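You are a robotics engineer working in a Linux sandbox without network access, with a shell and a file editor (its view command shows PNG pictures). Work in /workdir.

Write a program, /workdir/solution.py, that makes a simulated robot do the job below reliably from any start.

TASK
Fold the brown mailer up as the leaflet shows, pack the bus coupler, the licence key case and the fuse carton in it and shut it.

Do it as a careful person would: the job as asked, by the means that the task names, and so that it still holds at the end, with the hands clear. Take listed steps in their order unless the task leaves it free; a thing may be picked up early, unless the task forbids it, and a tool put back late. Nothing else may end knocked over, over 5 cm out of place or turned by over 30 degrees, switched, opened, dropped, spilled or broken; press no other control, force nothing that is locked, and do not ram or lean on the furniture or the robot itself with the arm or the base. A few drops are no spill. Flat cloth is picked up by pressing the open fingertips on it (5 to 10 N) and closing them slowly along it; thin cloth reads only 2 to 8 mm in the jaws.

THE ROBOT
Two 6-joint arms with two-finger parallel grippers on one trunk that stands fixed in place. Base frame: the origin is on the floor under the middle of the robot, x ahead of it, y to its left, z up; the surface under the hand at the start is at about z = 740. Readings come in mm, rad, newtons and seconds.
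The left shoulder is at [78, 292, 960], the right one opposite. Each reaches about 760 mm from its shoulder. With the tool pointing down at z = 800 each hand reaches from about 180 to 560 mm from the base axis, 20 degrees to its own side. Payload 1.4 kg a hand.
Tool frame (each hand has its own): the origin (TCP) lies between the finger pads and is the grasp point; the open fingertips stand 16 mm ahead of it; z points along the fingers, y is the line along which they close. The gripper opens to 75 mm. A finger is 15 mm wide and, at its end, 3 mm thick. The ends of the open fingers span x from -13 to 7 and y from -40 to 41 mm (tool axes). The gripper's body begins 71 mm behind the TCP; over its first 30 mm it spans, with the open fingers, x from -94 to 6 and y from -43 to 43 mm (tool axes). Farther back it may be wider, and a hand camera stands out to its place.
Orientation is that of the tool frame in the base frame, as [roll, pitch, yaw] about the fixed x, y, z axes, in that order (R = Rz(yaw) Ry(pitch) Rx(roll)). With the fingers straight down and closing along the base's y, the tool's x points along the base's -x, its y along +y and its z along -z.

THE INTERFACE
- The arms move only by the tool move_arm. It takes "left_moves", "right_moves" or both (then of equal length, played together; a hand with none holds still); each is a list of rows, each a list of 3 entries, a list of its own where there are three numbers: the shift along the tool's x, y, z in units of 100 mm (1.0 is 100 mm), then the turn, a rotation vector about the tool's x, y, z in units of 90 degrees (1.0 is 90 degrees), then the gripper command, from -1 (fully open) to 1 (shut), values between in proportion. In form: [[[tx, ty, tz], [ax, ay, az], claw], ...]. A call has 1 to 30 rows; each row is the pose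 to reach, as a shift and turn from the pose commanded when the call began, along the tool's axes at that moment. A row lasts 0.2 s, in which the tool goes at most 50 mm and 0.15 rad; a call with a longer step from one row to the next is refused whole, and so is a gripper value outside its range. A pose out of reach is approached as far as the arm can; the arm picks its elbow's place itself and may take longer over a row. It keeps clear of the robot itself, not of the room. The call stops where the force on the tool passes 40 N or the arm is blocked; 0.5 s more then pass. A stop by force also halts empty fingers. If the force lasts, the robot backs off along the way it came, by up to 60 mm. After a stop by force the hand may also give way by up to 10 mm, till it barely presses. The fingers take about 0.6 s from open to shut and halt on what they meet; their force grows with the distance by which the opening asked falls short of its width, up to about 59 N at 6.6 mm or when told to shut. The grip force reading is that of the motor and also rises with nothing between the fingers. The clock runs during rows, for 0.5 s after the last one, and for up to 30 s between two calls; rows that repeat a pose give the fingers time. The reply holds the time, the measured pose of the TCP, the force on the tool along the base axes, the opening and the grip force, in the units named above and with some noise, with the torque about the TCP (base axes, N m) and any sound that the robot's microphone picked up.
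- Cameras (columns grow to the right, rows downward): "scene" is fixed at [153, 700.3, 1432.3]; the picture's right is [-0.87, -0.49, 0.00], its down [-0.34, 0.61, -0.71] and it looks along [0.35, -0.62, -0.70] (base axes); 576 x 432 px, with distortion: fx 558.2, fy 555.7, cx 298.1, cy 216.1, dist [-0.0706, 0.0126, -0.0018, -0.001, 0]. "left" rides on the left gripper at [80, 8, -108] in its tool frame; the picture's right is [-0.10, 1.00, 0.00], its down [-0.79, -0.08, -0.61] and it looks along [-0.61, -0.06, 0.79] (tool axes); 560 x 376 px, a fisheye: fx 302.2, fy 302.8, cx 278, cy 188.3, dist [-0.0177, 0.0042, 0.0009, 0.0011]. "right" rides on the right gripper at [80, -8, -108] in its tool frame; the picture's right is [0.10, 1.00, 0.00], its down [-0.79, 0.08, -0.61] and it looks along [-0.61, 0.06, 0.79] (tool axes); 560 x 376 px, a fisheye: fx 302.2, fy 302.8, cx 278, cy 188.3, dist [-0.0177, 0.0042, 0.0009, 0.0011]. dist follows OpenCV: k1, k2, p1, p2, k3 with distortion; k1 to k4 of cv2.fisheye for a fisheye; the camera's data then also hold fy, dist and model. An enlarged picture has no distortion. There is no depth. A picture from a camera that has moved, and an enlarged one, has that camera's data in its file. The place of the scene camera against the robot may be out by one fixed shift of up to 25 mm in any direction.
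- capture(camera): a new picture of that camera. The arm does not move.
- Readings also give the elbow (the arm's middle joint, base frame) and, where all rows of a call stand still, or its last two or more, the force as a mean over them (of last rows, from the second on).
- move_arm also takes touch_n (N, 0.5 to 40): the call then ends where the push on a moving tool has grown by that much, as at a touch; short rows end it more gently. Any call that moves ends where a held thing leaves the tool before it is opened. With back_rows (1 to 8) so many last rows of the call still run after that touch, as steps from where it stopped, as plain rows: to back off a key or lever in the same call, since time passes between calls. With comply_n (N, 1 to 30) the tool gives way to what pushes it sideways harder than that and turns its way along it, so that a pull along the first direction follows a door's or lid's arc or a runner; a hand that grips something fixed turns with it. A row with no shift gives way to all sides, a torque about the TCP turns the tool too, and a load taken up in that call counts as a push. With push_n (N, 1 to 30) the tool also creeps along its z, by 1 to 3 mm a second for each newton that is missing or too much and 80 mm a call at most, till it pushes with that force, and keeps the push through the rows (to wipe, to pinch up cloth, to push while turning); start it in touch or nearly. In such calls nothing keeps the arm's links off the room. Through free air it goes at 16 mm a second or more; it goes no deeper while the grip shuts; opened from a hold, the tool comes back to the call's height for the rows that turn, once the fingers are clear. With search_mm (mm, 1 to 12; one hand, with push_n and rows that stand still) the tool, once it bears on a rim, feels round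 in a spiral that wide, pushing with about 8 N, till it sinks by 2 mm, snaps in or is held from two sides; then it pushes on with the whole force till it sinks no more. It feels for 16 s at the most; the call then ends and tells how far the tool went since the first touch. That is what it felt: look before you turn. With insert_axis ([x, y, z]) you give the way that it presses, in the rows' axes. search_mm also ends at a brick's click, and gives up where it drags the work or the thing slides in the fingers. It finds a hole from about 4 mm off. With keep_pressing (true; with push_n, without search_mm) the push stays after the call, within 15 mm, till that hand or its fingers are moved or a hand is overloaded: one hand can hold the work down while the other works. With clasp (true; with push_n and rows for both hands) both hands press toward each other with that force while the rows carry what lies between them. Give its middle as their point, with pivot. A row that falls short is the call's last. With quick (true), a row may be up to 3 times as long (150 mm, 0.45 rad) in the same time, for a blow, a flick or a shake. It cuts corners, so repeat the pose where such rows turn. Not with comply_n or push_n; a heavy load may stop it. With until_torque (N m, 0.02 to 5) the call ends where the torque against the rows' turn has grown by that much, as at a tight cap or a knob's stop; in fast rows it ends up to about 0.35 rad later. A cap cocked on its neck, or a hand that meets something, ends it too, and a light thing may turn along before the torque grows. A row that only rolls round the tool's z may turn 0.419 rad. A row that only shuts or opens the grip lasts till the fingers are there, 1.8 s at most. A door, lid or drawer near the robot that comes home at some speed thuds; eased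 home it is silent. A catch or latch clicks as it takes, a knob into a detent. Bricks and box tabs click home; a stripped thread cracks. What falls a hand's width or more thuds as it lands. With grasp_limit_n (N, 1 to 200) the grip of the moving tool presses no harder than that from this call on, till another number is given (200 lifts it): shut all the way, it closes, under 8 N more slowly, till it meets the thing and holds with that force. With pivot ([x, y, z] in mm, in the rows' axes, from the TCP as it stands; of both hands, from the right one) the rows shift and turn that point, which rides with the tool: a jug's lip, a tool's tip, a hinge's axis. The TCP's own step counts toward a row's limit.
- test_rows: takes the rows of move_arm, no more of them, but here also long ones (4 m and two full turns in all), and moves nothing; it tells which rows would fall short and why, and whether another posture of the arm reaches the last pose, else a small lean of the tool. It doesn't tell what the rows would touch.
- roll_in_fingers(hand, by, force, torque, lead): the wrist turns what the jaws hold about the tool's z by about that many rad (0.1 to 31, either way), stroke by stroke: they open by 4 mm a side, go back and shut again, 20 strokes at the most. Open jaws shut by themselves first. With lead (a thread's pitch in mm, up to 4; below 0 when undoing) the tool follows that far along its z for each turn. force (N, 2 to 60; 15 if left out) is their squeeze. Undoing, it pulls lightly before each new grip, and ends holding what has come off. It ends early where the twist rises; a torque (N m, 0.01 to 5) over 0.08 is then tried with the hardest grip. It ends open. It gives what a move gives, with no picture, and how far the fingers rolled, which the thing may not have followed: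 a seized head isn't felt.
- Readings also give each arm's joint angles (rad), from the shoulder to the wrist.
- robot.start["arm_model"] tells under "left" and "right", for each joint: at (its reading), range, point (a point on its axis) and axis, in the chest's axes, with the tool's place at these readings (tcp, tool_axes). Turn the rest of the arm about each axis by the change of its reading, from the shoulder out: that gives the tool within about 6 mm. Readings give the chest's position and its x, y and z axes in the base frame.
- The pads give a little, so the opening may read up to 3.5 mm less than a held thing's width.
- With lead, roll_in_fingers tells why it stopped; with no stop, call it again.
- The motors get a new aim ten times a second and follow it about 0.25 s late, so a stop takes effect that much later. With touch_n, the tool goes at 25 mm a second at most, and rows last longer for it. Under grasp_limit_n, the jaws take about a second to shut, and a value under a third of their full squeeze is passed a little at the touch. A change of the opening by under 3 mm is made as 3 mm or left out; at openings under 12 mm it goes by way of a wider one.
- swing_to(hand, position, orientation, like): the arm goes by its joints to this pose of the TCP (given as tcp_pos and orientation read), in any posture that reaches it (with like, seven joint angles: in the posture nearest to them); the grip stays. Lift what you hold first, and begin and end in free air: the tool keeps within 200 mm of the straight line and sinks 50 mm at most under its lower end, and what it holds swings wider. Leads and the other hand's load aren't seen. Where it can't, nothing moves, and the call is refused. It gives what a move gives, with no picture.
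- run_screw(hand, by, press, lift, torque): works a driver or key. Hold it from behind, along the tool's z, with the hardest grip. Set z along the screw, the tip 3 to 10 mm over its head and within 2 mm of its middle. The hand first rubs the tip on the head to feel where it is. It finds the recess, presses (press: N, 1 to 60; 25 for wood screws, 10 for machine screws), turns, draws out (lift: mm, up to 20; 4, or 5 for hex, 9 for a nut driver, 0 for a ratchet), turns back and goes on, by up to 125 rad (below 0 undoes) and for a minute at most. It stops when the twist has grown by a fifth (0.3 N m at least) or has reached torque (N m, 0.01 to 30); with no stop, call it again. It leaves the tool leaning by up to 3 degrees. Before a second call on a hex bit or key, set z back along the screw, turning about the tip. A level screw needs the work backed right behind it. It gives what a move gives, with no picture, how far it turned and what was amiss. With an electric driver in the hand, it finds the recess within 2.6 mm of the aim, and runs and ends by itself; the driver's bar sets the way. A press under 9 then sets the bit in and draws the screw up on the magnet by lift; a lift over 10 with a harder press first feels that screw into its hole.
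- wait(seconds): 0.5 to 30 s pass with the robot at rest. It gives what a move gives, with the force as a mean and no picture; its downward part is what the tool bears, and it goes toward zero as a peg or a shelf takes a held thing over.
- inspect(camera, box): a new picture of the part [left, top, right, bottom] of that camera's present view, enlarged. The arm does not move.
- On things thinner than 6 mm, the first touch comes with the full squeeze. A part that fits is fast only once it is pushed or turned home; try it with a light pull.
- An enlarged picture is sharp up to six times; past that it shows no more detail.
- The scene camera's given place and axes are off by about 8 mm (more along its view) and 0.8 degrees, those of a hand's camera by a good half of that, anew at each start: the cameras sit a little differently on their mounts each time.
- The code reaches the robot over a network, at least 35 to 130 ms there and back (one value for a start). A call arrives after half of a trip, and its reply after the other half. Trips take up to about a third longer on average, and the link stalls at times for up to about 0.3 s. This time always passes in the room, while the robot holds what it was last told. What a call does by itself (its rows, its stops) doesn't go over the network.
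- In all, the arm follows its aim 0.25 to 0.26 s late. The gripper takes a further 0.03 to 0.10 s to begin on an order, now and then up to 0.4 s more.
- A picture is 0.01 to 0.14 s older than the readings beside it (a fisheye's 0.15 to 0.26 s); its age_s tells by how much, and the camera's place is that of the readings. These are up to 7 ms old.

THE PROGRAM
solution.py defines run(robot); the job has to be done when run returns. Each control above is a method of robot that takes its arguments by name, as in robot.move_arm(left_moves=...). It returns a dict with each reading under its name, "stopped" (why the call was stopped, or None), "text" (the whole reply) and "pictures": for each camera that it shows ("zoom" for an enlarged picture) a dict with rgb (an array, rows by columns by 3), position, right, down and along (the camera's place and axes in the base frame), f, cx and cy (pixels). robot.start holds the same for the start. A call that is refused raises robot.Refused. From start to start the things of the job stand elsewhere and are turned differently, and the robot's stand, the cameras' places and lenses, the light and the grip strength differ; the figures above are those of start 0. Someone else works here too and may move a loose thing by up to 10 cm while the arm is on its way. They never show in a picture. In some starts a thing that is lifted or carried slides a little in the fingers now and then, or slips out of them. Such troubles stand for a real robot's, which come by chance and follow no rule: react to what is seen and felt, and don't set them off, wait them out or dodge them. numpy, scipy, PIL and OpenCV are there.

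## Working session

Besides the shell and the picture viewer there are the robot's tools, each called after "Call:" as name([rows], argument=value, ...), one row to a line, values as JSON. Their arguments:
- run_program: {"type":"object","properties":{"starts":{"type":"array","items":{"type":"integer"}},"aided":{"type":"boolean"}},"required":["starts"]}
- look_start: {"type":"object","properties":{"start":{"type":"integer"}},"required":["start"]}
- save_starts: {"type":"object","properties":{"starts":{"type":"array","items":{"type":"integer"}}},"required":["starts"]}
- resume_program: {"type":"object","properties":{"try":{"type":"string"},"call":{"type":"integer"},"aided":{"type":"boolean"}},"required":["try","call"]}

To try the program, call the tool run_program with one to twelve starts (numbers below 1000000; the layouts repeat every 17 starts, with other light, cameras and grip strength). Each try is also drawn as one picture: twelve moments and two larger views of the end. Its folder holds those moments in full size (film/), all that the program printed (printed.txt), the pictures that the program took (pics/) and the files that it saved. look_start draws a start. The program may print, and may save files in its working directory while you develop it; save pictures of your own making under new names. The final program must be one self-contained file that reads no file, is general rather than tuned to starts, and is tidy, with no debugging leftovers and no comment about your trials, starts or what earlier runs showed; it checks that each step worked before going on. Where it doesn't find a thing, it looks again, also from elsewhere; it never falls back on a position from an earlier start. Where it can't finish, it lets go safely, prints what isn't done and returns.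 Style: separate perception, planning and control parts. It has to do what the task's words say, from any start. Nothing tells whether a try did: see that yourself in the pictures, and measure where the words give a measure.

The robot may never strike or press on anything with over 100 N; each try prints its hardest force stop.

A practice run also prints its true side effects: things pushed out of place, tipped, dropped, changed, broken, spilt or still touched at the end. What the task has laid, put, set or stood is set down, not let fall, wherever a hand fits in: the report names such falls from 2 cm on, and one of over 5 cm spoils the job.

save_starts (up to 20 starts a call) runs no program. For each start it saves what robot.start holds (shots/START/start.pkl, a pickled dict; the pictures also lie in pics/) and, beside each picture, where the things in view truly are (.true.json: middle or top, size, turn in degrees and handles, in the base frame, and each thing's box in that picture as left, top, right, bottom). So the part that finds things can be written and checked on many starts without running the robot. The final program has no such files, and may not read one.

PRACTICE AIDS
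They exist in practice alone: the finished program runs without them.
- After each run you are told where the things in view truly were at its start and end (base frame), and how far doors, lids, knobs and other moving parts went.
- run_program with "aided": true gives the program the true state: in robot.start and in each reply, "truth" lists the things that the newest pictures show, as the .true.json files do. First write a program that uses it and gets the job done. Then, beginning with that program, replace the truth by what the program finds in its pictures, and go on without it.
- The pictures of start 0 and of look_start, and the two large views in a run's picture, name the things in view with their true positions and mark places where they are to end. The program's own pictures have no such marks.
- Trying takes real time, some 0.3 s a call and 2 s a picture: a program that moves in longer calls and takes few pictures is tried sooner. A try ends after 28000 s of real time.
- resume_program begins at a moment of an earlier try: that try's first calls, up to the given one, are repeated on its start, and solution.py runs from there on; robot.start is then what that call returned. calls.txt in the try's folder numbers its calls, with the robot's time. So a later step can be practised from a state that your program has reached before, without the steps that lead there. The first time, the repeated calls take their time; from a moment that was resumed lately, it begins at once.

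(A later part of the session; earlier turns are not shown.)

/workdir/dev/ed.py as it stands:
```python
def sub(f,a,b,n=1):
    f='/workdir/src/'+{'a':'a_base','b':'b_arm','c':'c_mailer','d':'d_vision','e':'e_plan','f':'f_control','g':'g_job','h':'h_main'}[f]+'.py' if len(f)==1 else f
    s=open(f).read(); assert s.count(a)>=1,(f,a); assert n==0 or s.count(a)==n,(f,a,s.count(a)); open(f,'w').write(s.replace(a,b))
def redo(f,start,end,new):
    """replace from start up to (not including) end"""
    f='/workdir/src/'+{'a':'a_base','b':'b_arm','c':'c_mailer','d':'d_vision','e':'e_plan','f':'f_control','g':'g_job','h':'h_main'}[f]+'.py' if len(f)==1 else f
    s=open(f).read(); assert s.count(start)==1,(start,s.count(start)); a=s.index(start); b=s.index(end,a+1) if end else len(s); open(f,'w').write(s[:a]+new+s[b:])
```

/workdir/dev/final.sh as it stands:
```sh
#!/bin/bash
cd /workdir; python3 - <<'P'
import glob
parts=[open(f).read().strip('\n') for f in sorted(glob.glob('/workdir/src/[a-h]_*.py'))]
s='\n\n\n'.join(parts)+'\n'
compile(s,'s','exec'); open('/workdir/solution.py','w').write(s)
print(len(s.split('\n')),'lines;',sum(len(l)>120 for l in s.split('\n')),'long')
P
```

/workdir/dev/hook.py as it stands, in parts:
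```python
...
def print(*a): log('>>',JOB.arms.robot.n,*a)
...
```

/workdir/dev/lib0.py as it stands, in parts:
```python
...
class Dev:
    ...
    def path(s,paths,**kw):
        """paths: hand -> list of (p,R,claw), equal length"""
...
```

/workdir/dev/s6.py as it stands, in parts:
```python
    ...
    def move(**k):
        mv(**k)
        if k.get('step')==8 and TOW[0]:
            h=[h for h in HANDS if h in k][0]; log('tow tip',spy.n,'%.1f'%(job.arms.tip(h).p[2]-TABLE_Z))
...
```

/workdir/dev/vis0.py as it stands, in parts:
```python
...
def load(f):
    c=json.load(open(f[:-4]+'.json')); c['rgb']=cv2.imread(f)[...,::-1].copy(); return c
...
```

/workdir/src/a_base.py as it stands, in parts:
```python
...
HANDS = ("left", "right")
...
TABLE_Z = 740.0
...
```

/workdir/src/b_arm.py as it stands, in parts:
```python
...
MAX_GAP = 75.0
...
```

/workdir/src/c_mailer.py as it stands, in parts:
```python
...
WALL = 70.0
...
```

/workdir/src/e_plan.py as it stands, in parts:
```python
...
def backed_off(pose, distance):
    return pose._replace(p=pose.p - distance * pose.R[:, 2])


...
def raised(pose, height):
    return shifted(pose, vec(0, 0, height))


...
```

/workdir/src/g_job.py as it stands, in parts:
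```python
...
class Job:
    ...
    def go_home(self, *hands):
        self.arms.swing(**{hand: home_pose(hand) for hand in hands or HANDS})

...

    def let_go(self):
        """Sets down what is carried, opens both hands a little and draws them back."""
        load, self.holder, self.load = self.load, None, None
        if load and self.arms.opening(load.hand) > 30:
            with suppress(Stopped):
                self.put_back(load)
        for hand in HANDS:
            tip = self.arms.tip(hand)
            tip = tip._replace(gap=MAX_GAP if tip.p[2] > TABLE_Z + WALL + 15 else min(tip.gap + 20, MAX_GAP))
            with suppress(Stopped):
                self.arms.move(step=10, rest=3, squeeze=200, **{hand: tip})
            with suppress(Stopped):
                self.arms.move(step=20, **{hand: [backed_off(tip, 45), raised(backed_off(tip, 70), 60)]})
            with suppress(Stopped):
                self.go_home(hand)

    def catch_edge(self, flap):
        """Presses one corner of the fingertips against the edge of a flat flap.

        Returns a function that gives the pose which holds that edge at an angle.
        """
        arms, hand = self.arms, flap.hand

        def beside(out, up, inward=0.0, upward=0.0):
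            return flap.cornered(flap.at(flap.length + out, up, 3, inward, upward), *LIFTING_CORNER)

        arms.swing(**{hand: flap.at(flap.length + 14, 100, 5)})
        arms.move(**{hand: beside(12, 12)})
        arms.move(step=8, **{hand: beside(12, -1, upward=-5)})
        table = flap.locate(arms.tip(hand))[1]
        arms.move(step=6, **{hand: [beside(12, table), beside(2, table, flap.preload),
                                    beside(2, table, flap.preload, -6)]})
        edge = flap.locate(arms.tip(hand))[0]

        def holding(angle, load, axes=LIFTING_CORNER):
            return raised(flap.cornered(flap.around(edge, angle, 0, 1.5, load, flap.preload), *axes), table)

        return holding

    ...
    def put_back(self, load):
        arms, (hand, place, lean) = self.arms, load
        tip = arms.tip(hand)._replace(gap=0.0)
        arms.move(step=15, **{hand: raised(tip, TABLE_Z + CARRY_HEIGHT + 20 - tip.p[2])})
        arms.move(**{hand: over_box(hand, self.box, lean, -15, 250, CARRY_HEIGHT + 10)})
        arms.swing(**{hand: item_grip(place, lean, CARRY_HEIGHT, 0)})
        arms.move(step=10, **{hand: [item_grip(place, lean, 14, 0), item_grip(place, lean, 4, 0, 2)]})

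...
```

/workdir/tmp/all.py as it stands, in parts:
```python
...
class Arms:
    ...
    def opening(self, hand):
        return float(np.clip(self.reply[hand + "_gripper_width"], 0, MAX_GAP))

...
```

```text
truly, at the start (base frame, mm): brown mailer middle [450.0, -10.0, 741.0], turned -78.0 degrees; bus coupler middle [613.0, -157.0, 748.0], turned 20.0 degrees; brown mailer inside top [454.0, -10.0, 743.0], turned -78.0 degrees; licence key case middle [655.0, -273.0, 748.0], turned -55.0 degrees; fuse carton middle [491.0, 379.0, 748.0], turned 33.0 degrees; brown mailer left inner wall middle [407.0, 186.0, 741.0], turned to -0.0 degrees (shut 90.0, open 0.0); brown mailer left wall top middle [416.0, 149.0, 741.0], turned to -0.0 degrees (shut 90.0, open 0.0); brown mailer left outer wall middle [424.0, 111.0, 741.0], turned to -0.0 degrees (shut 90.0, open 0.0); brown mailer left front ear middle [344.0, 77.0, 741.0], turned to -0.0 degrees (shut 90.0, open 0.0); brown mailer left back ear middle [511.0, 113.0, 741.0], turned to 0.0 degrees (shut 90.0, open 0.0); brown mailer front wall middle [366.0, -29.0, 741.0], turned to 0.0 degrees (shut 90.0, open 0.0); brown mailer right front ear middle [390.0, -134.0, 741.0], turned to -0.0 degrees (shut 90.0, open 0.0); brown mailer back wall middle [536.0, 8.0, 741.0], turned to -0.0 degrees (shut 90.0, open 0.0); brown mailer left lid wing middle [596.0, 127.0, 741.0], turned to 0.0 degrees (shut 90.0, open 0.0); brown mailer right outer wall middle [477.0, -132.0, 741.0], turned to -0.0 degrees (shut 90.0, open 0.0); brown mailer right wall top middle [485.0, -170.0, 741.0], turned to -0.0 degrees (shut 90.0, open 0.0)
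truly, at the end (base frame, mm): brown mailer middle [407.0, 2.0, 741.0], turned -87.0 degrees; brown mailer inside top [411.0, 3.0, 743.0], turned -87.0 degrees; licence key case middle [411.0, 0.0, 767.0], turned 95.0 degrees; fuse carton middle [415.0, -4.0, 783.0], turned -84.0 degrees; earplugs middle [402.0, -510.0, 762.0], turned -90.0 degrees; brown mailer left wall top middle [401.0, 88.0, 813.0], turned to 89.4 degrees (shut 90.0, open 0.0); brown mailer right wall top middle [412.0, -83.0, 813.0], turned to 88.8 degrees (shut 90.0, open 0.0); brown mailer left outer wall middle [401.0, 91.0, 777.0], turned to 89.6 degrees (shut 90.0, open 0.0); brown mailer left inner wall middle [402.0, 84.0, 778.0], turned to 90.0 degrees (shut 90.0, open 0.0); brown mailer right outer wall middle [412.0, -86.0, 777.0], turned to 89.6 degrees (shut 90.0, open 0.0); brown mailer left lid wing middle [404.0, 79.0, 784.0], turned to 91.6 degrees (shut 90.0, open 0.0); brown mailer right inner wall middle [411.0, -79.0, 778.0], turned to 90.6 degrees (shut 90.0, open 0.0); brown mailer right lid wing middle [414.0, -74.0, 784.0], turned to 89.5 degrees (shut 90.0, open 0.0); brown mailer front wall middle [355.0, -1.0, 777.0], turned to 89.4 degrees (shut 90.0, open 0.0); brown mailer lid middle [407.0, 3.0, 810.0], turned to 91.7 degrees (shut 90.0, open 0.0); brown mailer tuck flap middle [358.0, 0.0, 776.0], turned to 87.9 degrees (shut 90.0, open 0.0)
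truly, parts that move: brown mailer left inner wall turns from 90 (shut) to 0 (open) degrees: -0 at the start, -0 to 110.8 on the way, 90 at the end; brown mailer left wall top turns from 90 (shut) to 0 (open) degrees: -0 at the start, -0 to 94.6 on the way, 89.4 at the end; brown mailer left outer wall turns from 90 (shut) to 0 (open) degrees: -0 at the start, -0.5 to 90.3 on the way, 89.6 at the end; brown mailer left front ear turns from 90 (shut) to 0 (open) degrees: -0 at the start, -8.3 to 155 on the way, 89.5 at the end; brown mailer left back ear turns from 90 (shut) to 0 (open) degrees: 0 at the start, -23.1 to 149.2 on the way, 89.5 at the end; brown mailer front wall turns from 90 (shut) to 0 (open) degrees: 0 at the start, 0 to 139.1 on the way, 89.4 at the end; brown mailer right front ear turns from 90 (shut) to 0 (open) degrees: -0 at the start, -8.3 to 151.7 on the way, 89.5 at the end; brown mailer back wall turns from 90 (shut) to 0 (open) degrees: -0 at the start, -0 to 145 on the way, 91 at the end
The mailer is folded, packed and shut.

start 135: the program ran to its end; ended at 1074 s after 502 calls; force stops 0; side effects: none; picture: runs/097_start135/film.png
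truly, at the start (base frame, mm): brown mailer middle [294.0, -49.0, 741.0], turned -112.0 degrees; bus coupler middle [287.0, -300.0, 748.0], turned 95.0 degrees; brown mailer inside top [297.0, -50.0, 743.0], turned -112.0 degrees; licence key case middle [456.0, -303.0, 748.0], turned 50.0 degrees; fuse carton middle [599.0, 262.0, 748.0], turned -145.0 degrees; brown mailer left front ear middle [256.0, 84.0, 741.0], turned to -0.0 degrees (shut 90.0, open 0.0); brown mailer front wall middle [214.0, -15.0, 741.0], turned to 0.0 degrees (shut 90.0, open 0.0); brown mailer left outer wall middle [341.0, 66.0, 741.0], turned to -0.0 degrees (shut 90.0, open 0.0); brown mailer left wall top middle [356.0, 102.0, 741.0], turned to -0.0 degrees (shut 90.0, open 0.0); brown mailer right lid wing middle [413.0, -209.0, 741.0], turned to 0.0 degrees (shut 90.0, open 0.0); brown mailer right back ear middle [332.0, -181.0, 741.0], turned to 0.0 degrees (shut 90.0, open 0.0); brown mailer left back ear middle [414.0, 18.0, 741.0], turned to 0.0 degrees (shut 90.0, open 0.0); brown mailer left inner wall middle [370.0, 137.0, 741.0], turned to -0.0 degrees (shut 90.0, open 0.0); brown mailer back wall middle [374.0, -82.0, 741.0], turned to -0.0 degrees (shut 90.0, open 0.0); brown mailer right wall top middle [231.0, -199.0, 741.0], turned to -0.0 degrees (shut 90.0, open 0.0); brown mailer right outer wall middle [246.0, -163.0, 741.0], turned to -0.0 degrees (shut 90.0, open 0.0)
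truly, at the end (base frame, mm): brown mailer middle [395.0, 3.0, 741.0], turned -87.0 degrees; bus coupler middle [403.0, 6.0, 751.0], turned -85.0 degrees; brown mailer inside top [399.0, 3.0, 743.0], turned -87.0 degrees; licence key case middle [403.0, 9.0, 767.0], turned 94.0 degrees; fuse carton middle [398.0, -4.0, 783.0], turned 95.0 degrees; brown mailer left wall top middle [389.0, 88.0, 812.0], turned to 91.5 degrees (shut 90.0, open 0.0); earplugs middle [252.0, -560.0, 762.0], turned -90.0 degrees; brown mailer right wall top middle [400.0, -82.0, 813.0], turned to 89.5 degrees (shut 90.0, open 0.0); folded blue t-shirt middle [445.0, -512.0, 771.0], turned -89.0 degrees; brown mailer left outer wall middle [389.0, 92.0, 777.0], turned to 89.6 degrees (shut 90.0, open 0.0); brown mailer left inner wall middle [390.0, 84.0, 778.0], turned to 87.9 degrees (shut 90.0, open 0.0); brown mailer left lid wing middle [392.0, 79.0, 784.0], turned to 91.7 degrees (shut 90.0, open 0.0); brown mailer right outer wall middle [400.0, -85.0, 777.0], turned to 89.6 degrees (shut 90.0, open 0.0); folded blue t-shirt middle [448.0, -508.0, 750.0], turned -91.0 degrees; brown mailer right inner wall middle [399.0, -78.0, 778.0], turned to 90.0 degrees (shut 90.0, open 0.0); brown mailer right lid wing middle [401.0, -73.0, 784.0], turned to 91.5 degrees (shut 90.0, open 0.0)
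truly, parts that move: brown mailer left front ear turns from 90 (shut) to 0 (open) degrees: -0 at the start, -5.5 to 154.4 on the way, 89.5 at the end; brown mailer front wall turns from 90 (shut) to 0 (open) degrees: 0 at the start, -0.1 to 137.7 on the way, 89.3 at the end; brown mailer left outer wall turns from 90 (shut) to 0 (open) degrees: -0 at the start, -0 to 90.3 on the way, 89.6 at the end; brown mailer left wall top turns from 90 (shut) to 0 (open) degrees: -0 at the start, -0 to 93.7 on the way, 91.5 at the end; brown mailer right lid wing turns from 90 (shut) to 0 (open) degrees: 0 at the start, 0 to 156.4 on the way, 91.5 at the end; brown mailer right back ear turns from 90 (shut) to 0 (open) degrees: 0 at the start, -25.6 to 145.5 on the way, 89.5 at the end; brown mailer left back ear turns from 90 (shut) to 0 (open) degrees: 0 at the start, -25.6 to 151.5 on the way, 89.5 at the end; brown mailer left inner wall turns from 90 (shut) to 0 (open) degrees: -0 at the start, -0.1 to 111.3 on the way, 87.9 at the end
The mailer is folded, packed and shut.

start 137: the program ran to its end; ended at 1026 s after 483 calls; force stops 0; side effects: none; picture: runs/097_start137/film.png
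truly, at the start (base frame, mm): brown mailer middle [427.0, 135.0, 741.0], turned 88.0 degrees; bus coupler middle [369.0, -219.0, 748.0], turned 3.0 degrees; brown mailer inside top [423.0, 135.0, 743.0], turned 88.0 degrees; licence key case middle [609.0, -133.0, 748.0], turned -153.0 degrees; fuse carton middle [476.0, 418.0, 748.0], turned 94.0 degrees; brown mailer lid middle [254.0, 141.0, 741.0], turned to -0.0 degrees (shut 90.0, open 0.0); brown mailer back wall middle [339.0, 138.0, 741.0], turned to -0.0 degrees (shut 90.0, open 0.0); brown mailer left lid wing middle [252.0, 38.0, 741.0], turned to 0.0 degrees (shut 90.0, open 0.0); brown mailer right lid wing middle [258.0, 244.0, 741.0], turned to 0.0 degrees (shut 90.0, open 0.0); brown mailer left back ear middle [338.0, 30.0, 741.0], turned to 0.0 degrees (shut 90.0, open 0.0); brown mailer right back ear middle [345.0, 246.0, 741.0], turned to 0.0 degrees (shut 90.0, open 0.0); brown mailer tuck flap middle [173.0, 143.0, 741.0], turned to -0.0 degrees (shut 90.0, open 0.0); brown mailer left wall top middle [422.0, -28.0, 741.0], turned to -0.0 degrees (shut 90.0, open 0.0); brown mailer left inner wall middle [420.0, -65.0, 741.0], turned to -0.0 degrees (shut 90.0, open 0.0); brown mailer left outer wall middle [423.0, 11.0, 741.0], turned to -0.0 degrees (shut 90.0, open 0.0); brown mailer right outer wall middle [430.0, 259.0, 741.0], turned to -0.0 degrees (shut 90.0, open 0.0)
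truly, at the end (base frame, mm): brown mailer middle [394.0, -1.0, 741.0], turned -87.0 degrees; brown mailer inside top [398.0, 0.0, 743.0], turned -87.0 degrees; licence key case middle [395.0, -1.0, 767.0], turned -87.0 degrees; fuse carton middle [395.0, -8.0, 783.0], turned 92.0 degrees; earplugs middle [252.0, -460.0, 762.0], turned -90.0 degrees; folded blue t-shirt middle [446.0, -412.0, 771.0], turned -89.0 degrees; folded blue t-shirt middle [448.0, -408.0, 750.0], turned -91.0 degrees; brown mailer right wall top middle [398.0, -86.0, 813.0], turned to 89.5 degrees (shut 90.0, open 0.0); brown mailer left wall top middle [390.0, 84.0, 813.0], turned to 89.8 degrees (shut 90.0, open 0.0); brown mailer right outer wall middle [398.0, -89.0, 777.0], turned to 89.6 degrees (shut 90.0, open 0.0); brown mailer left outer wall middle [390.0, 88.0, 777.0], turned to 89.6 degrees (shut 90.0, open 0.0); brown mailer right inner wall middle [398.0, -82.0, 778.0], turned to 89.9 degrees (shut 90.0, open 0.0); brown mailer right lid wing middle [400.0, -76.0, 784.0], turned to 92.4 degrees (shut 90.0, open 0.0); brown mailer left inner wall middle [390.0, 81.0, 778.0], turned to 89.6 degrees (shut 90.0, open 0.0); brown mailer left lid wing middle [393.0, 76.0, 784.0], turned to 91.5 degrees (shut 90.0, open 0.0); brown mailer lid middle [394.0, -1.0, 810.0], turned to 91.6 degrees (shut 90.0, open 0.0)
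truly, parts that move: brown mailer lid turns from 90 (shut) to 0 (open) degrees: -0 at the start, -8.2 to 91.6 on the way, 91.6 at the end; brown mailer back wall turns from 90 (shut) to 0 (open) degrees: -0 at the start, -0 to 146.9 on the way, 91.1 at the end; brown mailer left lid wing turns from 90 (shut) to 0 (open) degrees: 0 at the start, 0 to 155.7 on the way, 91.5 at the end; brown mailer right lid wing turns from 90 (shut) to 0 (open) degrees: 0 at the start, 0 to 157.7 on the way, 92.4 at the end; brown mailer left back ear turns from 90 (shut) to 0 (open) degrees: 0 at the start, -27.9 to 151.5 on the way, 89.5 at the end; brown mailer right back ear turns from 90 (shut) to 0 (open) degrees: 0 at the start, -27.9 to 145.7 on the way, 89.5 at the end; brown mailer tuck flap turns from 90 (shut) to 0 (open) degrees: -0 at the start, -0.1 to 118 on the way, 88 at the end; brown mailer left wall top turns from 90 (shut) to 0 (open) degrees: -0 at the start, -0 to 96.6 on the way, 89.8 at the end
The mailer is folded, packed and shut.

start 138: the program ran to its end; ended at 1112 s after 526 calls; force stops 0; side effects: none; picture: runs/097_start138/film.png
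truly, at the start (base frame, mm): brown mailer middle [455.0, 53.0, 741.0], turned -71.0 degrees; bus coupler middle [283.0, -161.0, 748.0], turned 84.0 degrees; brown mailer inside top [459.0, 54.0, 743.0], turned -71.0 degrees; licence key case middle [553.0, -258.0, 748.0], turned 91.0 degrees; fuse carton middle [521.0, 296.0, 748.0], turned -171.0 degrees; brown mailer left wall top middle [401.0, 206.0, 741.0], turned to -0.0 degrees (shut 90.0, open 0.0); brown mailer left inner wall middle [389.0, 242.0, 741.0], turned to -0.0 degrees (shut 90.0, open 0.0); brown mailer left outer wall middle [414.0, 170.0, 741.0], turned to -0.0 degrees (shut 90.0, open 0.0); brown mailer left front ear middle [339.0, 126.0, 741.0], turned to -0.0 degrees (shut 90.0, open 0.0); brown mailer left back ear middle [500.0, 182.0, 741.0], turned to 0.0 degrees (shut 90.0, open 0.0); brown mailer right front ear middle [410.0, -77.0, 741.0], turned to -0.0 degrees (shut 90.0, open 0.0); brown mailer front wall middle [373.0, 24.0, 741.0], turned to 0.0 degrees (shut 90.0, open 0.0); brown mailer back wall middle [537.0, 81.0, 741.0], turned to -0.0 degrees (shut 90.0, open 0.0); brown mailer left lid wing middle [583.0, 206.0, 741.0], turned to 0.0 degrees (shut 90.0, open 0.0); brown mailer right outer wall middle [496.0, -65.0, 741.0], turned to -0.0 degrees (shut 90.0, open 0.0); brown mailer right wall top middle [509.0, -101.0, 741.0], turned to -0.0 degrees (shut 90.0, open 0.0)
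truly, at the end (base frame, mm): brown mailer middle [395.0, 3.0, 741.0], turned -87.0 degrees; bus coupler middle [403.0, 6.0, 751.0], turned 94.0 degrees; brown mailer inside top [399.0, 3.0, 743.0], turned -87.0 degrees; licence key case middle [399.0, 3.0, 767.0], turned 96.0 degrees; fuse carton middle [400.0, -8.0, 783.0], turned 94.0 degrees; earplugs middle [302.0, -510.0, 762.0], turned -90.0 degrees; brown mailer left wall top middle [390.0, 88.0, 813.0], turned to 89.7 degrees (shut 90.0, open 0.0); brown mailer right wall top middle [400.0, -82.0, 812.0], turned to 90.8 degrees (shut 90.0, open 0.0); brown mailer left front ear middle [361.0, 86.0, 776.0], turned to 89.5 degrees (shut 90.0, open 0.0); brown mailer left outer wall middle [389.0, 91.0, 777.0], turned to 89.6 degrees (shut 90.0, open 0.0); folded blue t-shirt middle [495.0, -462.0, 771.0], turned -89.0 degrees; brown mailer left inner wall middle [390.0, 84.0, 778.0], turned to 89.8 degrees (shut 90.0, open 0.0); brown mailer left lid wing middle [392.0, 79.0, 784.0], turned to 91.6 degrees (shut 90.0, open 0.0); brown mailer right outer wall middle [400.0, -85.0, 777.0], turned to 89.6 degrees (shut 90.0, open 0.0); brown mailer right inner wall middle [399.0, -78.0, 778.0], turned to 88.6 degrees (shut 90.0, open 0.0); brown mailer right lid wing middle [401.0, -73.0, 784.0], turned to 90.7 degrees (shut 90.0, open 0.0)
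truly, parts that move: brown mailer left wall top turns from 90 (shut) to 0 (open) degrees: -0 at the start, -0 to 96.9 on the way, 89.7 at the end; brown mailer left inner wall turns from 90 (shut) to 0 (open) degrees: -0 at the start, -0.1 to 111.3 on the way, 89.8 at the end; brown mailer left outer wall turns from 90 (shut) to 0 (open) degrees: -0 at the start, -0 to 90.3 on the way, 89.6 at the end; brown mailer left front ear turns from 90 (shut) to 0 (open) degrees: -0 at the start, -8.6 to 151.6 on the way, 89.5 at the end; brown mailer left back ear turns from 90 (shut) to 0 (open) degrees: 0 at the start, -27.9 to 153.2 on the way, 89.5 at the end; brown mailer right front ear turns from 90 (shut) to 0 (open) degrees: -0 at the start, -8.6 to 153 on the way, 89.5 at the end; brown mailer front wall turns from 90 (shut) to 0 (open) degrees: 0 at the start, -0.1 to 139.2 on the way, 89.3 at the end; brown mailer back wall turns from 90 (shut) to 0 (open) degrees: -0 at the start, -0 to 146.6 on the way, 91.1 at the end
Letting go while towing the bus coupler: the bus coupler no longer lies where it was seen
The mailer is folded, packed and shut.
```

```bash
cd /workdir
ls runs/097_start130; grep -n -i "stop\|force" runs/097_start130/calls.txt | head -5; head -c 600 runs/097_start130/printed.txt; ls runs/097_start130/pics | wc -l; sed -n 1,3p runs/097_start130/calls.txt; python3 - <<'E'
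import re
for s in (130,131,138):
    L=[l.split() for l in open(f'/workdir/runs/097_start{s}/calls.txt')]
    print(s,' '.join((l[0] if l[3]=='capture' else 'w' if l[3]=='wait' else '') for l in L if l[0].isdigit() and l[3]!='move_arm'))
E
```

```text
calls.txt
film
film.png
pics
printed.txt
solution.py
Letting go while folding the left outer: the side flap still lies on the table
The mailer is folded, packed and shut.
204
1 2.2 s move_arm
2 5.7 s move_arm
3 5.8 s capture
130 3 4 7 9 11 13 15 17 19 22 24 26 28 30 32 34 43 46 49 50 52 53 55 56 59 61 67 76 79 88 91 100 103 w 123 125 127 w 147 149 151 w 170 172 174 183 185 187 w w 203 205 207 w w 231 233 235 242 244 246 254 262 264 266 277 279 281 289 301 303 305 321 333 335 337 344 346 350 361 363 365 368 370 374 385 387 389 392 394 398 409 411 413 w w 449 451 453 461 463 465 w 479 481 483 514 516 518
131 3 4 7 9 11 13 15 17 19 22 24 26 28 30 32 34 43 46 49 50 52 53 55 56 59 61 67 70 72 78 87 90 99 102 111 114 w 134 136 138 w 157 159 161 170 172 174 w w 190 192 194 w 204 206 208 w w 232 234 236 243 245 247 255 267 269 271 287 299 301 303 310 312 316 327 329 331 334 336 342 345 347 351 360 362 364 367 368 370 371 373 374 377 379 385 388 390 394 405 407 409 412 414 420 423 425 429 440 442 444 w w 479 481 483 w 501 503 505 536 538 540
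138 3 4 7 9 11 13 15 17 19 22 24 26 28 30 32 34 43 46 49 50 52 53 55 56 59 61 68 71 73 79 82 84 90 99 102 111 114 123 126 135 138 w 158 160 162 w 182 184 186 w 205 207 209 218 220 222 w w 238 240 242 w 252 254 256 w w 280 282 284 291 293 295 303 315 317 319 335 349 351 353 360 362 366 377 379 381 384 386 390 401 403 405 408 410 414 425 427 429 w w 464 466 468 w 486 488 490 521 523 525
```

View /workdir/runs/097_start131/film.png

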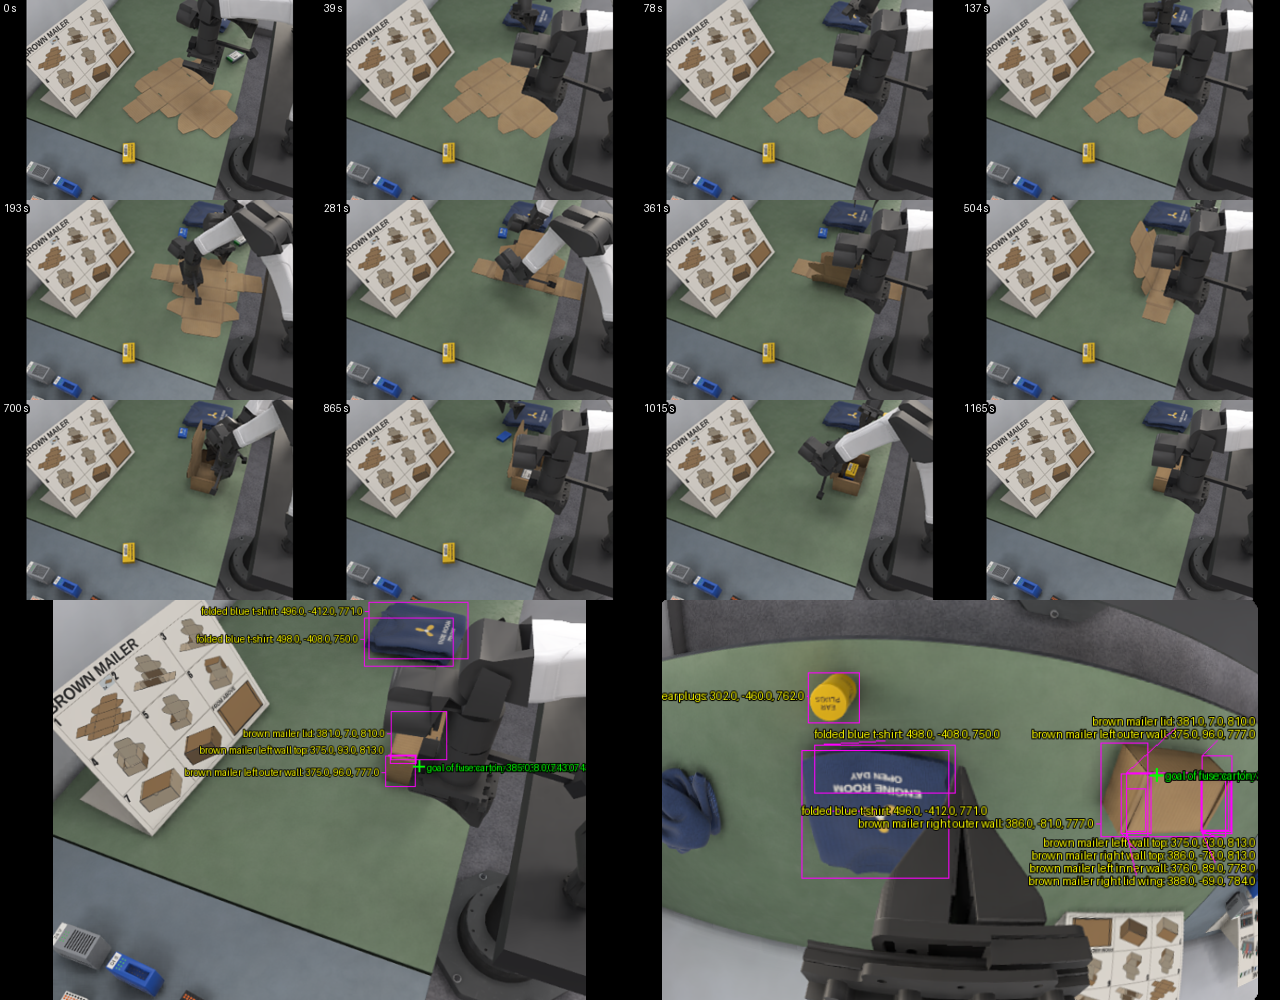

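```bash
cd /workdir && python3 - <<'E'
for s,a,b in ((130,246,335),(131,247,301)):
    L=[l.split() for l in open(f'/workdir/runs/097_start{s}/calls.txt') if l[0].isdigit()]
    print(s,' '.join('%s%s:%.1f'%(l[0],'c' if l[3]=='capture' else '',float(l[1])-float(p[1])) for p,l in zip(L,L[1:]) if a<=int(l[0])<=b))
E
python3 - <<'E'
import cv2,glob,numpy as np,os
fs=sorted(glob.glob('/workdir/runs/097_start130/pics/*.png'))
print([os.path.basename(f)[:-4] for f in fs][48:64])
E
```

```text
130 246c:0.1 247:2.6 248:4.0 249:4.0 250:1.0 251:1.3 252:3.8 253:4.3 254c:0.1 255:1.4 256:2.0 257:2.8 258:1.0 259:2.2 260:3.2 261:3.8 262c:0.1 263:2.1 264c:0.1 265:1.6 266c:0.1 267:2.5 268:5.9 269:2.0 270:1.6 271:2.1 272:2.8 273:1.6 274:5.2 275:2.3 276:3.6 277c:0.1 278:2.0 279c:0.1 280:1.7 281c:0.1 282:2.5 283:4.1 284:3.8 285:1.0 286:1.4 287:3.9 288:4.2 289c:0.1 290:6.7 291:1.5 292:1.6 293:1.3 294:5.2 295:1.4 296:2.6 297:1.4 298:1.6 299:2.4 300:3.8 301c:0.1 302:2.1 303c:0.1 304:1.6 305c:0.1 306:2.5 307:5.2 308:1.6 309:2.0 310:3.3 311:3.2 312:2.0 313:1.8 314:2.0 315:2.3 316:3.6 317:1.1 318:1.3 319:3.7 320:4.0 321c:0.1 322:6.7 323:1.7 324:1.6 325:1.8 326:5.2 327:1.4 328:2.6 329:1.7 330:1.6 331:2.4 332:3.8 333c:0.1 334:2.3 335c:0.1
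131 247c:0.1 248:2.5 249:4.2 250:3.8 251:1.1 252:1.3 253:3.8 254:4.2 255c:0.1 256:6.8 257:1.4 258:1.7 259:1.2 260:5.3 261:1.5 262:2.7 263:1.5 264:1.4 265:2.5 266:3.8 267c:0.2 268:2.4 269c:0.1 270:1.9 271c:0.2 272:2.6 273:4.8 274:1.7 275:2.0 276:3.4 277:3.3 278:2.0 279:1.7 280:2.0 281:2.3 282:3.9 283:1.1 284:1.2 285:4.0 286:4.1 287c:0.2 288:6.7 289:1.4 290:1.7 291:1.2 292:5.3 293:2.0 294:2.6 295:1.5 296:1.6 297:2.5 298:3.9 299c:0.1 300:2.2 301c:0.2
['243_right', '245_right', '247_right', '273_left', '275_left', '278_left', '285_left', '287_left', '289_left', '298_left', '306_left', '309_left', '311_left', '323_left', '325_left', '327_left']
```

```bash
cd /workdir && cat > solution.py <<'E'
def run(robot):
    print(robot.start["text"][:900])
    for c in ("left","right","scene"): robot.capture(camera=c)
E
```

```text
(no output)
```

Call:
resume_program(try="097_start130", call=258)

```text
start 130: the program ran to its end; ended at 610 s after 3 calls; force stops 1, the hardest at 40 N; side effects: parcel box front is still touched; picture: runs/098_start130/film.png
truly, at the start (base frame, mm): brown mailer middle [321.0, -25.0, 741.0], turned -61.0 degrees; bus coupler middle [292.0, -301.0, 748.0], turned 17.0 degrees; brown mailer inside top [324.0, -23.0, 743.0], turned -61.0 degrees; licence key case middle [429.0, -309.0, 748.0], turned -86.0 degrees; fuse carton middle [584.0, 208.0, 748.0], turned -153.0 degrees; brown mailer right front ear middle [299.0, -160.0, 741.0], turned to -0.0 degrees (shut 90.0, open 0.0); brown mailer right wall top middle [400.0, -166.0, 741.0], turned to -0.0 degrees (shut 90.0, open 0.0); brown mailer right inner wall middle [419.0, -200.0, 741.0], turned to -0.0 degrees (shut 90.0, open 0.0); brown mailer left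 outer wall middle [260.0, 84.0, 741.0], turned to -0.0 degrees (shut 90.0, open 0.0); brown mailer right outer wall middle [381.0, -133.0, 741.0], turned to -0.0 degrees (shut 90.0, open 0.0); brown mailer left wall top middle [241.0, 117.0, 741.0], turned to -0.0 degrees (shut 90.0, open 0.0); brown mailer left inner wall middle [222.0, 151.0, 741.0], turned to -0.0 degrees (shut 90.0, open 0.0); brown mailer left back ear middle [342.0, 111.0, 741.0], turned to 0.0 degrees (shut 90.0, open 0.0); brown mailer left front ear middle [193.0, 28.0, 741.0], turned to -0.0 degrees (shut 90.0, open 0.0); brown mailer front wall middle [245.0, -67.0, 741.0], turned to 0.0 degrees (shut 90.0, open 0.0); brown mailer back wall middle [397.0, 18.0, 741.0], turned to -0.0 degrees (shut 90.0, open 0.0)
truly, at the end (base frame, mm): brown mailer middle [380.0, -1.0, 741.0], turned -91.0 degrees; bus coupler middle [292.0, -301.0, 748.0], turned 17.0 degrees; brown mailer inside top [384.0, -1.0, 743.0], turned -91.0 degrees; licence key case middle [429.0, -309.0, 748.0], turned -86.0 degrees; brown mailer right front ear middle [346.0, -85.0, 778.0], turned to 91.2 degrees (shut 90.0, open 0.0); brown mailer front wall middle [325.0, 0.0, 777.0], turned to 84.5 degrees (shut 90.0, open 0.0); brown mailer right back ear middle [414.0, -89.0, 779.0], turned to 85.3 degrees (shut 90.0, open 0.0); brown mailer right outer wall middle [377.0, -125.0, 742.0], turned to 0.1 degrees (shut 90.0, open 0.0); brown mailer right wall top middle [376.0, -164.0, 742.0], turned to 0.1 degrees (shut 90.0, open 0.0); brown mailer back wall middle [439.0, -3.0, 776.0], turned to 78.6 degrees (shut 90.0, open 0.0); brown mailer left front ear middle [350.0, 85.0, 778.0], turned to 89.3 degrees (shut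 90.0, open 0.0); brown mailer right lid wing middle [453.0, -106.0, 859.0], turned to -0.2 degrees (shut 90.0, open 0.0); brown mailer right inner wall middle [375.0, -202.0, 742.0], turned to -0.0 degrees (shut 90.0, open 0.0); brown mailer lid middle [456.0, -3.0, 860.0], turned to -0.4 degrees (shut 90.0, open 0.0); brown mailer left back ear middle [418.0, 83.0, 779.0], turned to 88.8 degrees (shut 90.0, open 0.0); brown mailer left outer wall middle [384.0, 123.0, 741.0], turned to 0.0 degrees (shut 90.0, open 0.0)
truly, parts that move: brown mailer right front ear turns from 90 (shut) to 0 (open) degrees: -0 at the start, -10.6 to 155.1 on the way, 91.2 at the end; brown mailer right wall top turns from 90 (shut) to 0 (open) degrees: -0 at the start, -0 to 0.1 on the way, 0.1 at the end; brown mailer right inner wall turns from 90 (shut) to 0 (open) degrees: -0 at the start, -0 to -0 on the way, -0 at the end; brown mailer left outer wall turns from 90 (shut) to 0 (open) degrees: -0 at the start, -0 to 0.8 on the way, 0 at the end; brown mailer right outer wall turns from 90 (shut) to 0 (open) degrees: -0 at the start, -0 to 1.9 on the way, 0.1 at the end; brown mailer left wall top turns from 90 (shut) to 0 (open) degrees: -0 at the start, -0.1 to 0.1 on the way, 0 at the end; brown mailer left inner wall turns from 90 (shut) to 0 (open) degrees: -0 at the start, -0.1 to -0 on the way, -0 at the end; brown mailer left back ear turns from 90 (shut) to 0 (open) degrees: 0 at the start, -25.9 to 151.1 on the way, 88.8 at the end
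time: 609.7
left_tcp_pos: [256.4, 327.2, 993.3]
left_orientation: [-3.126, 0.019, 3.108]
left_force: [0.5, 0.2, 0.2]
left_moment: [0.02, 0.01, 0.0]
left_gripper_width: 0.0
left_grip_force: 42.2
left_joint angles: [-0.119, -0.129, 0.0, 1.89, 1.365, 1.553, -0.154]
left_elbow: [46.1, 298.0, 1222.0]
right_tcp_pos: [327.4, -64.3, 782.1]
right_orientation: [3.1, 0.421, -1.586]
right_force: [0.5, -0.2, -0.2]
right_moment: [0.04, -0.01, 0.01]
right_gripper_width: 9.8
right_grip_force: 0.0
right_joint angles: [0.648, 0.476, 0.0, 2.079, 0.351, 1.216, -0.874]
right_elbow: [172.9, -215.0, 1195.0]
right joints allow a turn about the tool's z of: [3.142, -1.047]
chest position: [-0.0, -0.2, 960.0]
chest axes: [[1.0, 0.0, 0.0], [0.0, 1.0, 0.0], [0.0, 0.0, 1.0]]
stops so far: 1, the hardest at 40 N
stopped in row 2 (right hand): the force on the tool passed its limit at 40 N (the readings are from after
```

```bash
cd /workdir && cp bak/solution_097.py solution.py; python3 - <<'E'
import cv2,glob,numpy as np
a=cv2.imread('runs/097_start130/pics/298_left.png')
b=[cv2.resize(cv2.imread(sorted(glob.glob(f'runs/098_start130/pics/*_{c}.png'))[-1]),(560,376)) for c in ('left','right','scene')]
cv2.imwrite('tmp/a.png',np.vstack([np.hstack([a,b[2]]),np.hstack(b[:2])]))
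E
```

```text
(no output)
```

View /workdir/tmp/a.png

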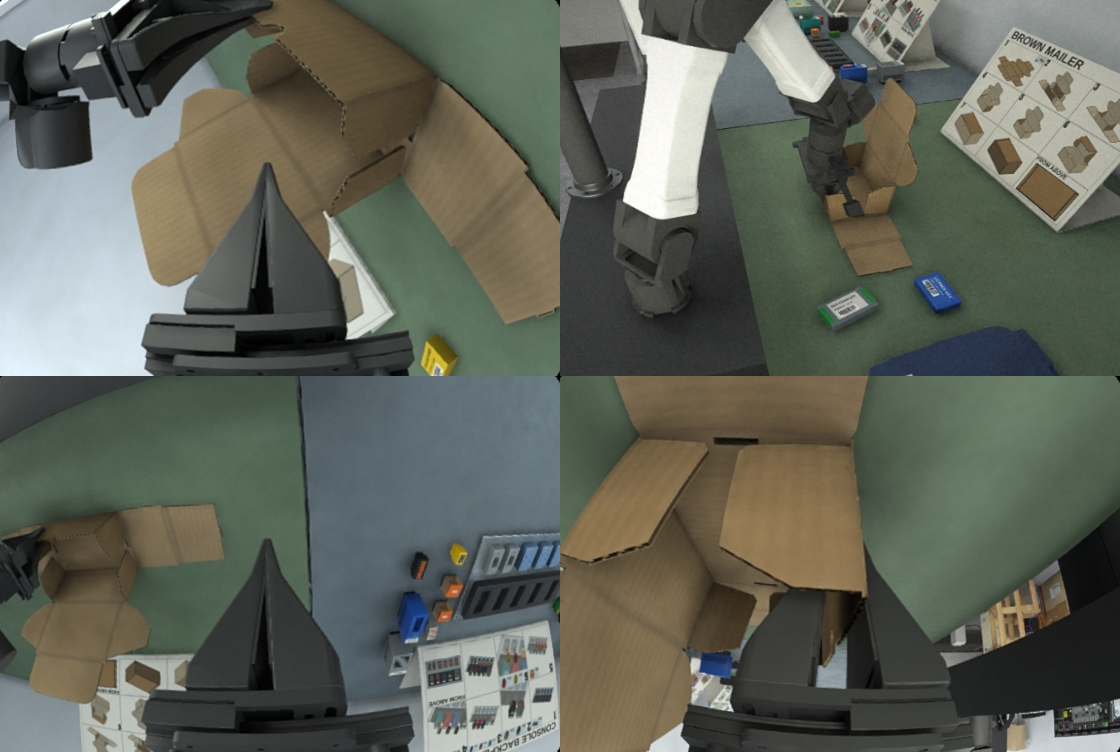

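```bash
cd /workdir && cat > tmp/e.py <<'E'
exec(open('/workdir/dev/ed.py').read())
redo('g','    def let_go(self):','    def catch_edge(','''    def let_go(self):
        """Sets down what is carried and frees both hands, last the one that holds the mailer."""
        holder, load, self.holder, self.load = self.holder, self.load, None, None
        if load and self.arms.opening(load.hand) > 30:
            with suppress(Stopped):
                self.put_back(load)
        for hand in sorted(HANDS, key=lambda hand: hand == holder):
            self.free_hand(hand)

    def free_hand(self, hand):
        """A hand stops pushing, opens a little and draws back."""
        arms, tip = self.arms, self.arms.tip(hand)
        opened = tip._replace(gap=MAX_GAP if tip.p[2] > TABLE_Z + WALL + 15 else min(tip.gap + 20, MAX_GAP))
        if arms.aims[hand].force.any():
            with suppress(Stopped):
                arms.move(step=10, **{hand: tip._replace(gap=arms.aims[hand].gap)})
        with suppress(Stopped):
            arms.move(step=10, rest=3, squeeze=200, **{hand: opened})
        with suppress(Stopped):
            arms.move(step=20, **{hand: [backed_off(opened, 45), raised(backed_off(opened, 70), 60)]})
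        with suppress(Stopped):
            self.go_home(hand)

''')
E
python3 tmp/e.py; grep -n "Pose = \|class Pose" -A6 src/a_base.py; grep -n "def pose" -A4 src/a_base.py; grep -n "force" src/*.py | grep -v "^src/g_job\|^src/f_control" | cut -c1-170
```

```text
81:Pose = namedtuple("Pose", "p R gap force", defaults=(0.0, np.zeros(3)))
82-
83-
84-def tool_axes(lean_x=0.0, lean_y=0.0, spin=0.0):
85-    """Fingers down, turned by spin about the vertical, the hand leaning toward +x and +y."""
86-    return rot_x(-lean_y) @ rot_y(lean_x) @ rot_z(spin) @ DOWN
87-
109:    def pose(self, x, y, z, axes, gap=0.0, force=(0, 0, 0)):
110-        return Pose(self.to_world((x, y, z)), self.R @ axes, gap, self.R @ force)
111-
112-
113-WORLD = Frame(0, 0, 0)
src/a_base.py:80:# The point between the fingertips, the tool's axes, the opening, and the force (N) to exert there.
src/a_base.py:81:Pose = namedtuple("Pose", "p R gap force", defaults=(0.0, np.zeros(3)))
src/a_base.py:109:    def pose(self, x, y, z, axes, gap=0.0, force=(0, 0, 0)):
src/a_base.py:110:        return Pose(self.to_world((x, y, z)), self.R @ axes, gap, self.R @ force)
src/b_arm.py:97:        """The joint angles to command for a true pose and its force, and their margin."""
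src/b_arm.py:99:        if pose.force.any():
src/b_arm.py:100:            q = q + give(self.hand, q) @ pose.force
src/e_plan.py:65:    return pose._replace(force=pose.force - vec(0, 0, down))
src/e_plan.py:121:    force = down * (TABLE_FRICTION * pull - (0, 0, 1))
src/e_plan.py:122:    return WORLD.pose(place.x, place.y, up, tool_axes(*-lean, -SIDE[hand] * 75), 0.0, force)
src/e_plan.py:162:        paths[hand] = [step[hand]._replace(force=down * (TABLE_FRICTION * pull / np.linalg.norm(pull) - vec(0, 0, 1)))
src/e_plan.py:216:        force = push * (onward + np.interp(angle, (80, 130, 150), (0, 0.8, 0.45)) * along)
src/e_plan.py:217:        return self.box.pose(*(self.foot + radius * along - clearance * onward), self.axes, 0.0, force)
src/e_plan.py:235:def straddle(hand, box, outer, inner, force=(0, 0)):
src/e_plan.py:240:    return box.pose(-15, s * out, up, axes, min(np.linalg.norm(span), MAX_GAP), (0, s * force[0], force[1]))
src/e_plan.py:301:    force = (-push * max(c, 0), -s * push * n, 0)
src/e_plan.py:302:    return box.pose(x + gap / 2, s * y, 128, tool_axes(np.interp(angle, (0, 130), (-6, 6)), s * 56, s * 90), gap, force)
```

```bash
cd /workdir
dev/final.sh && cp solution.py bak/solution_099.py; rm -rf bak/src_099; cp -r src bak/src_099
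```

```text
2044 lines; 0 long
```

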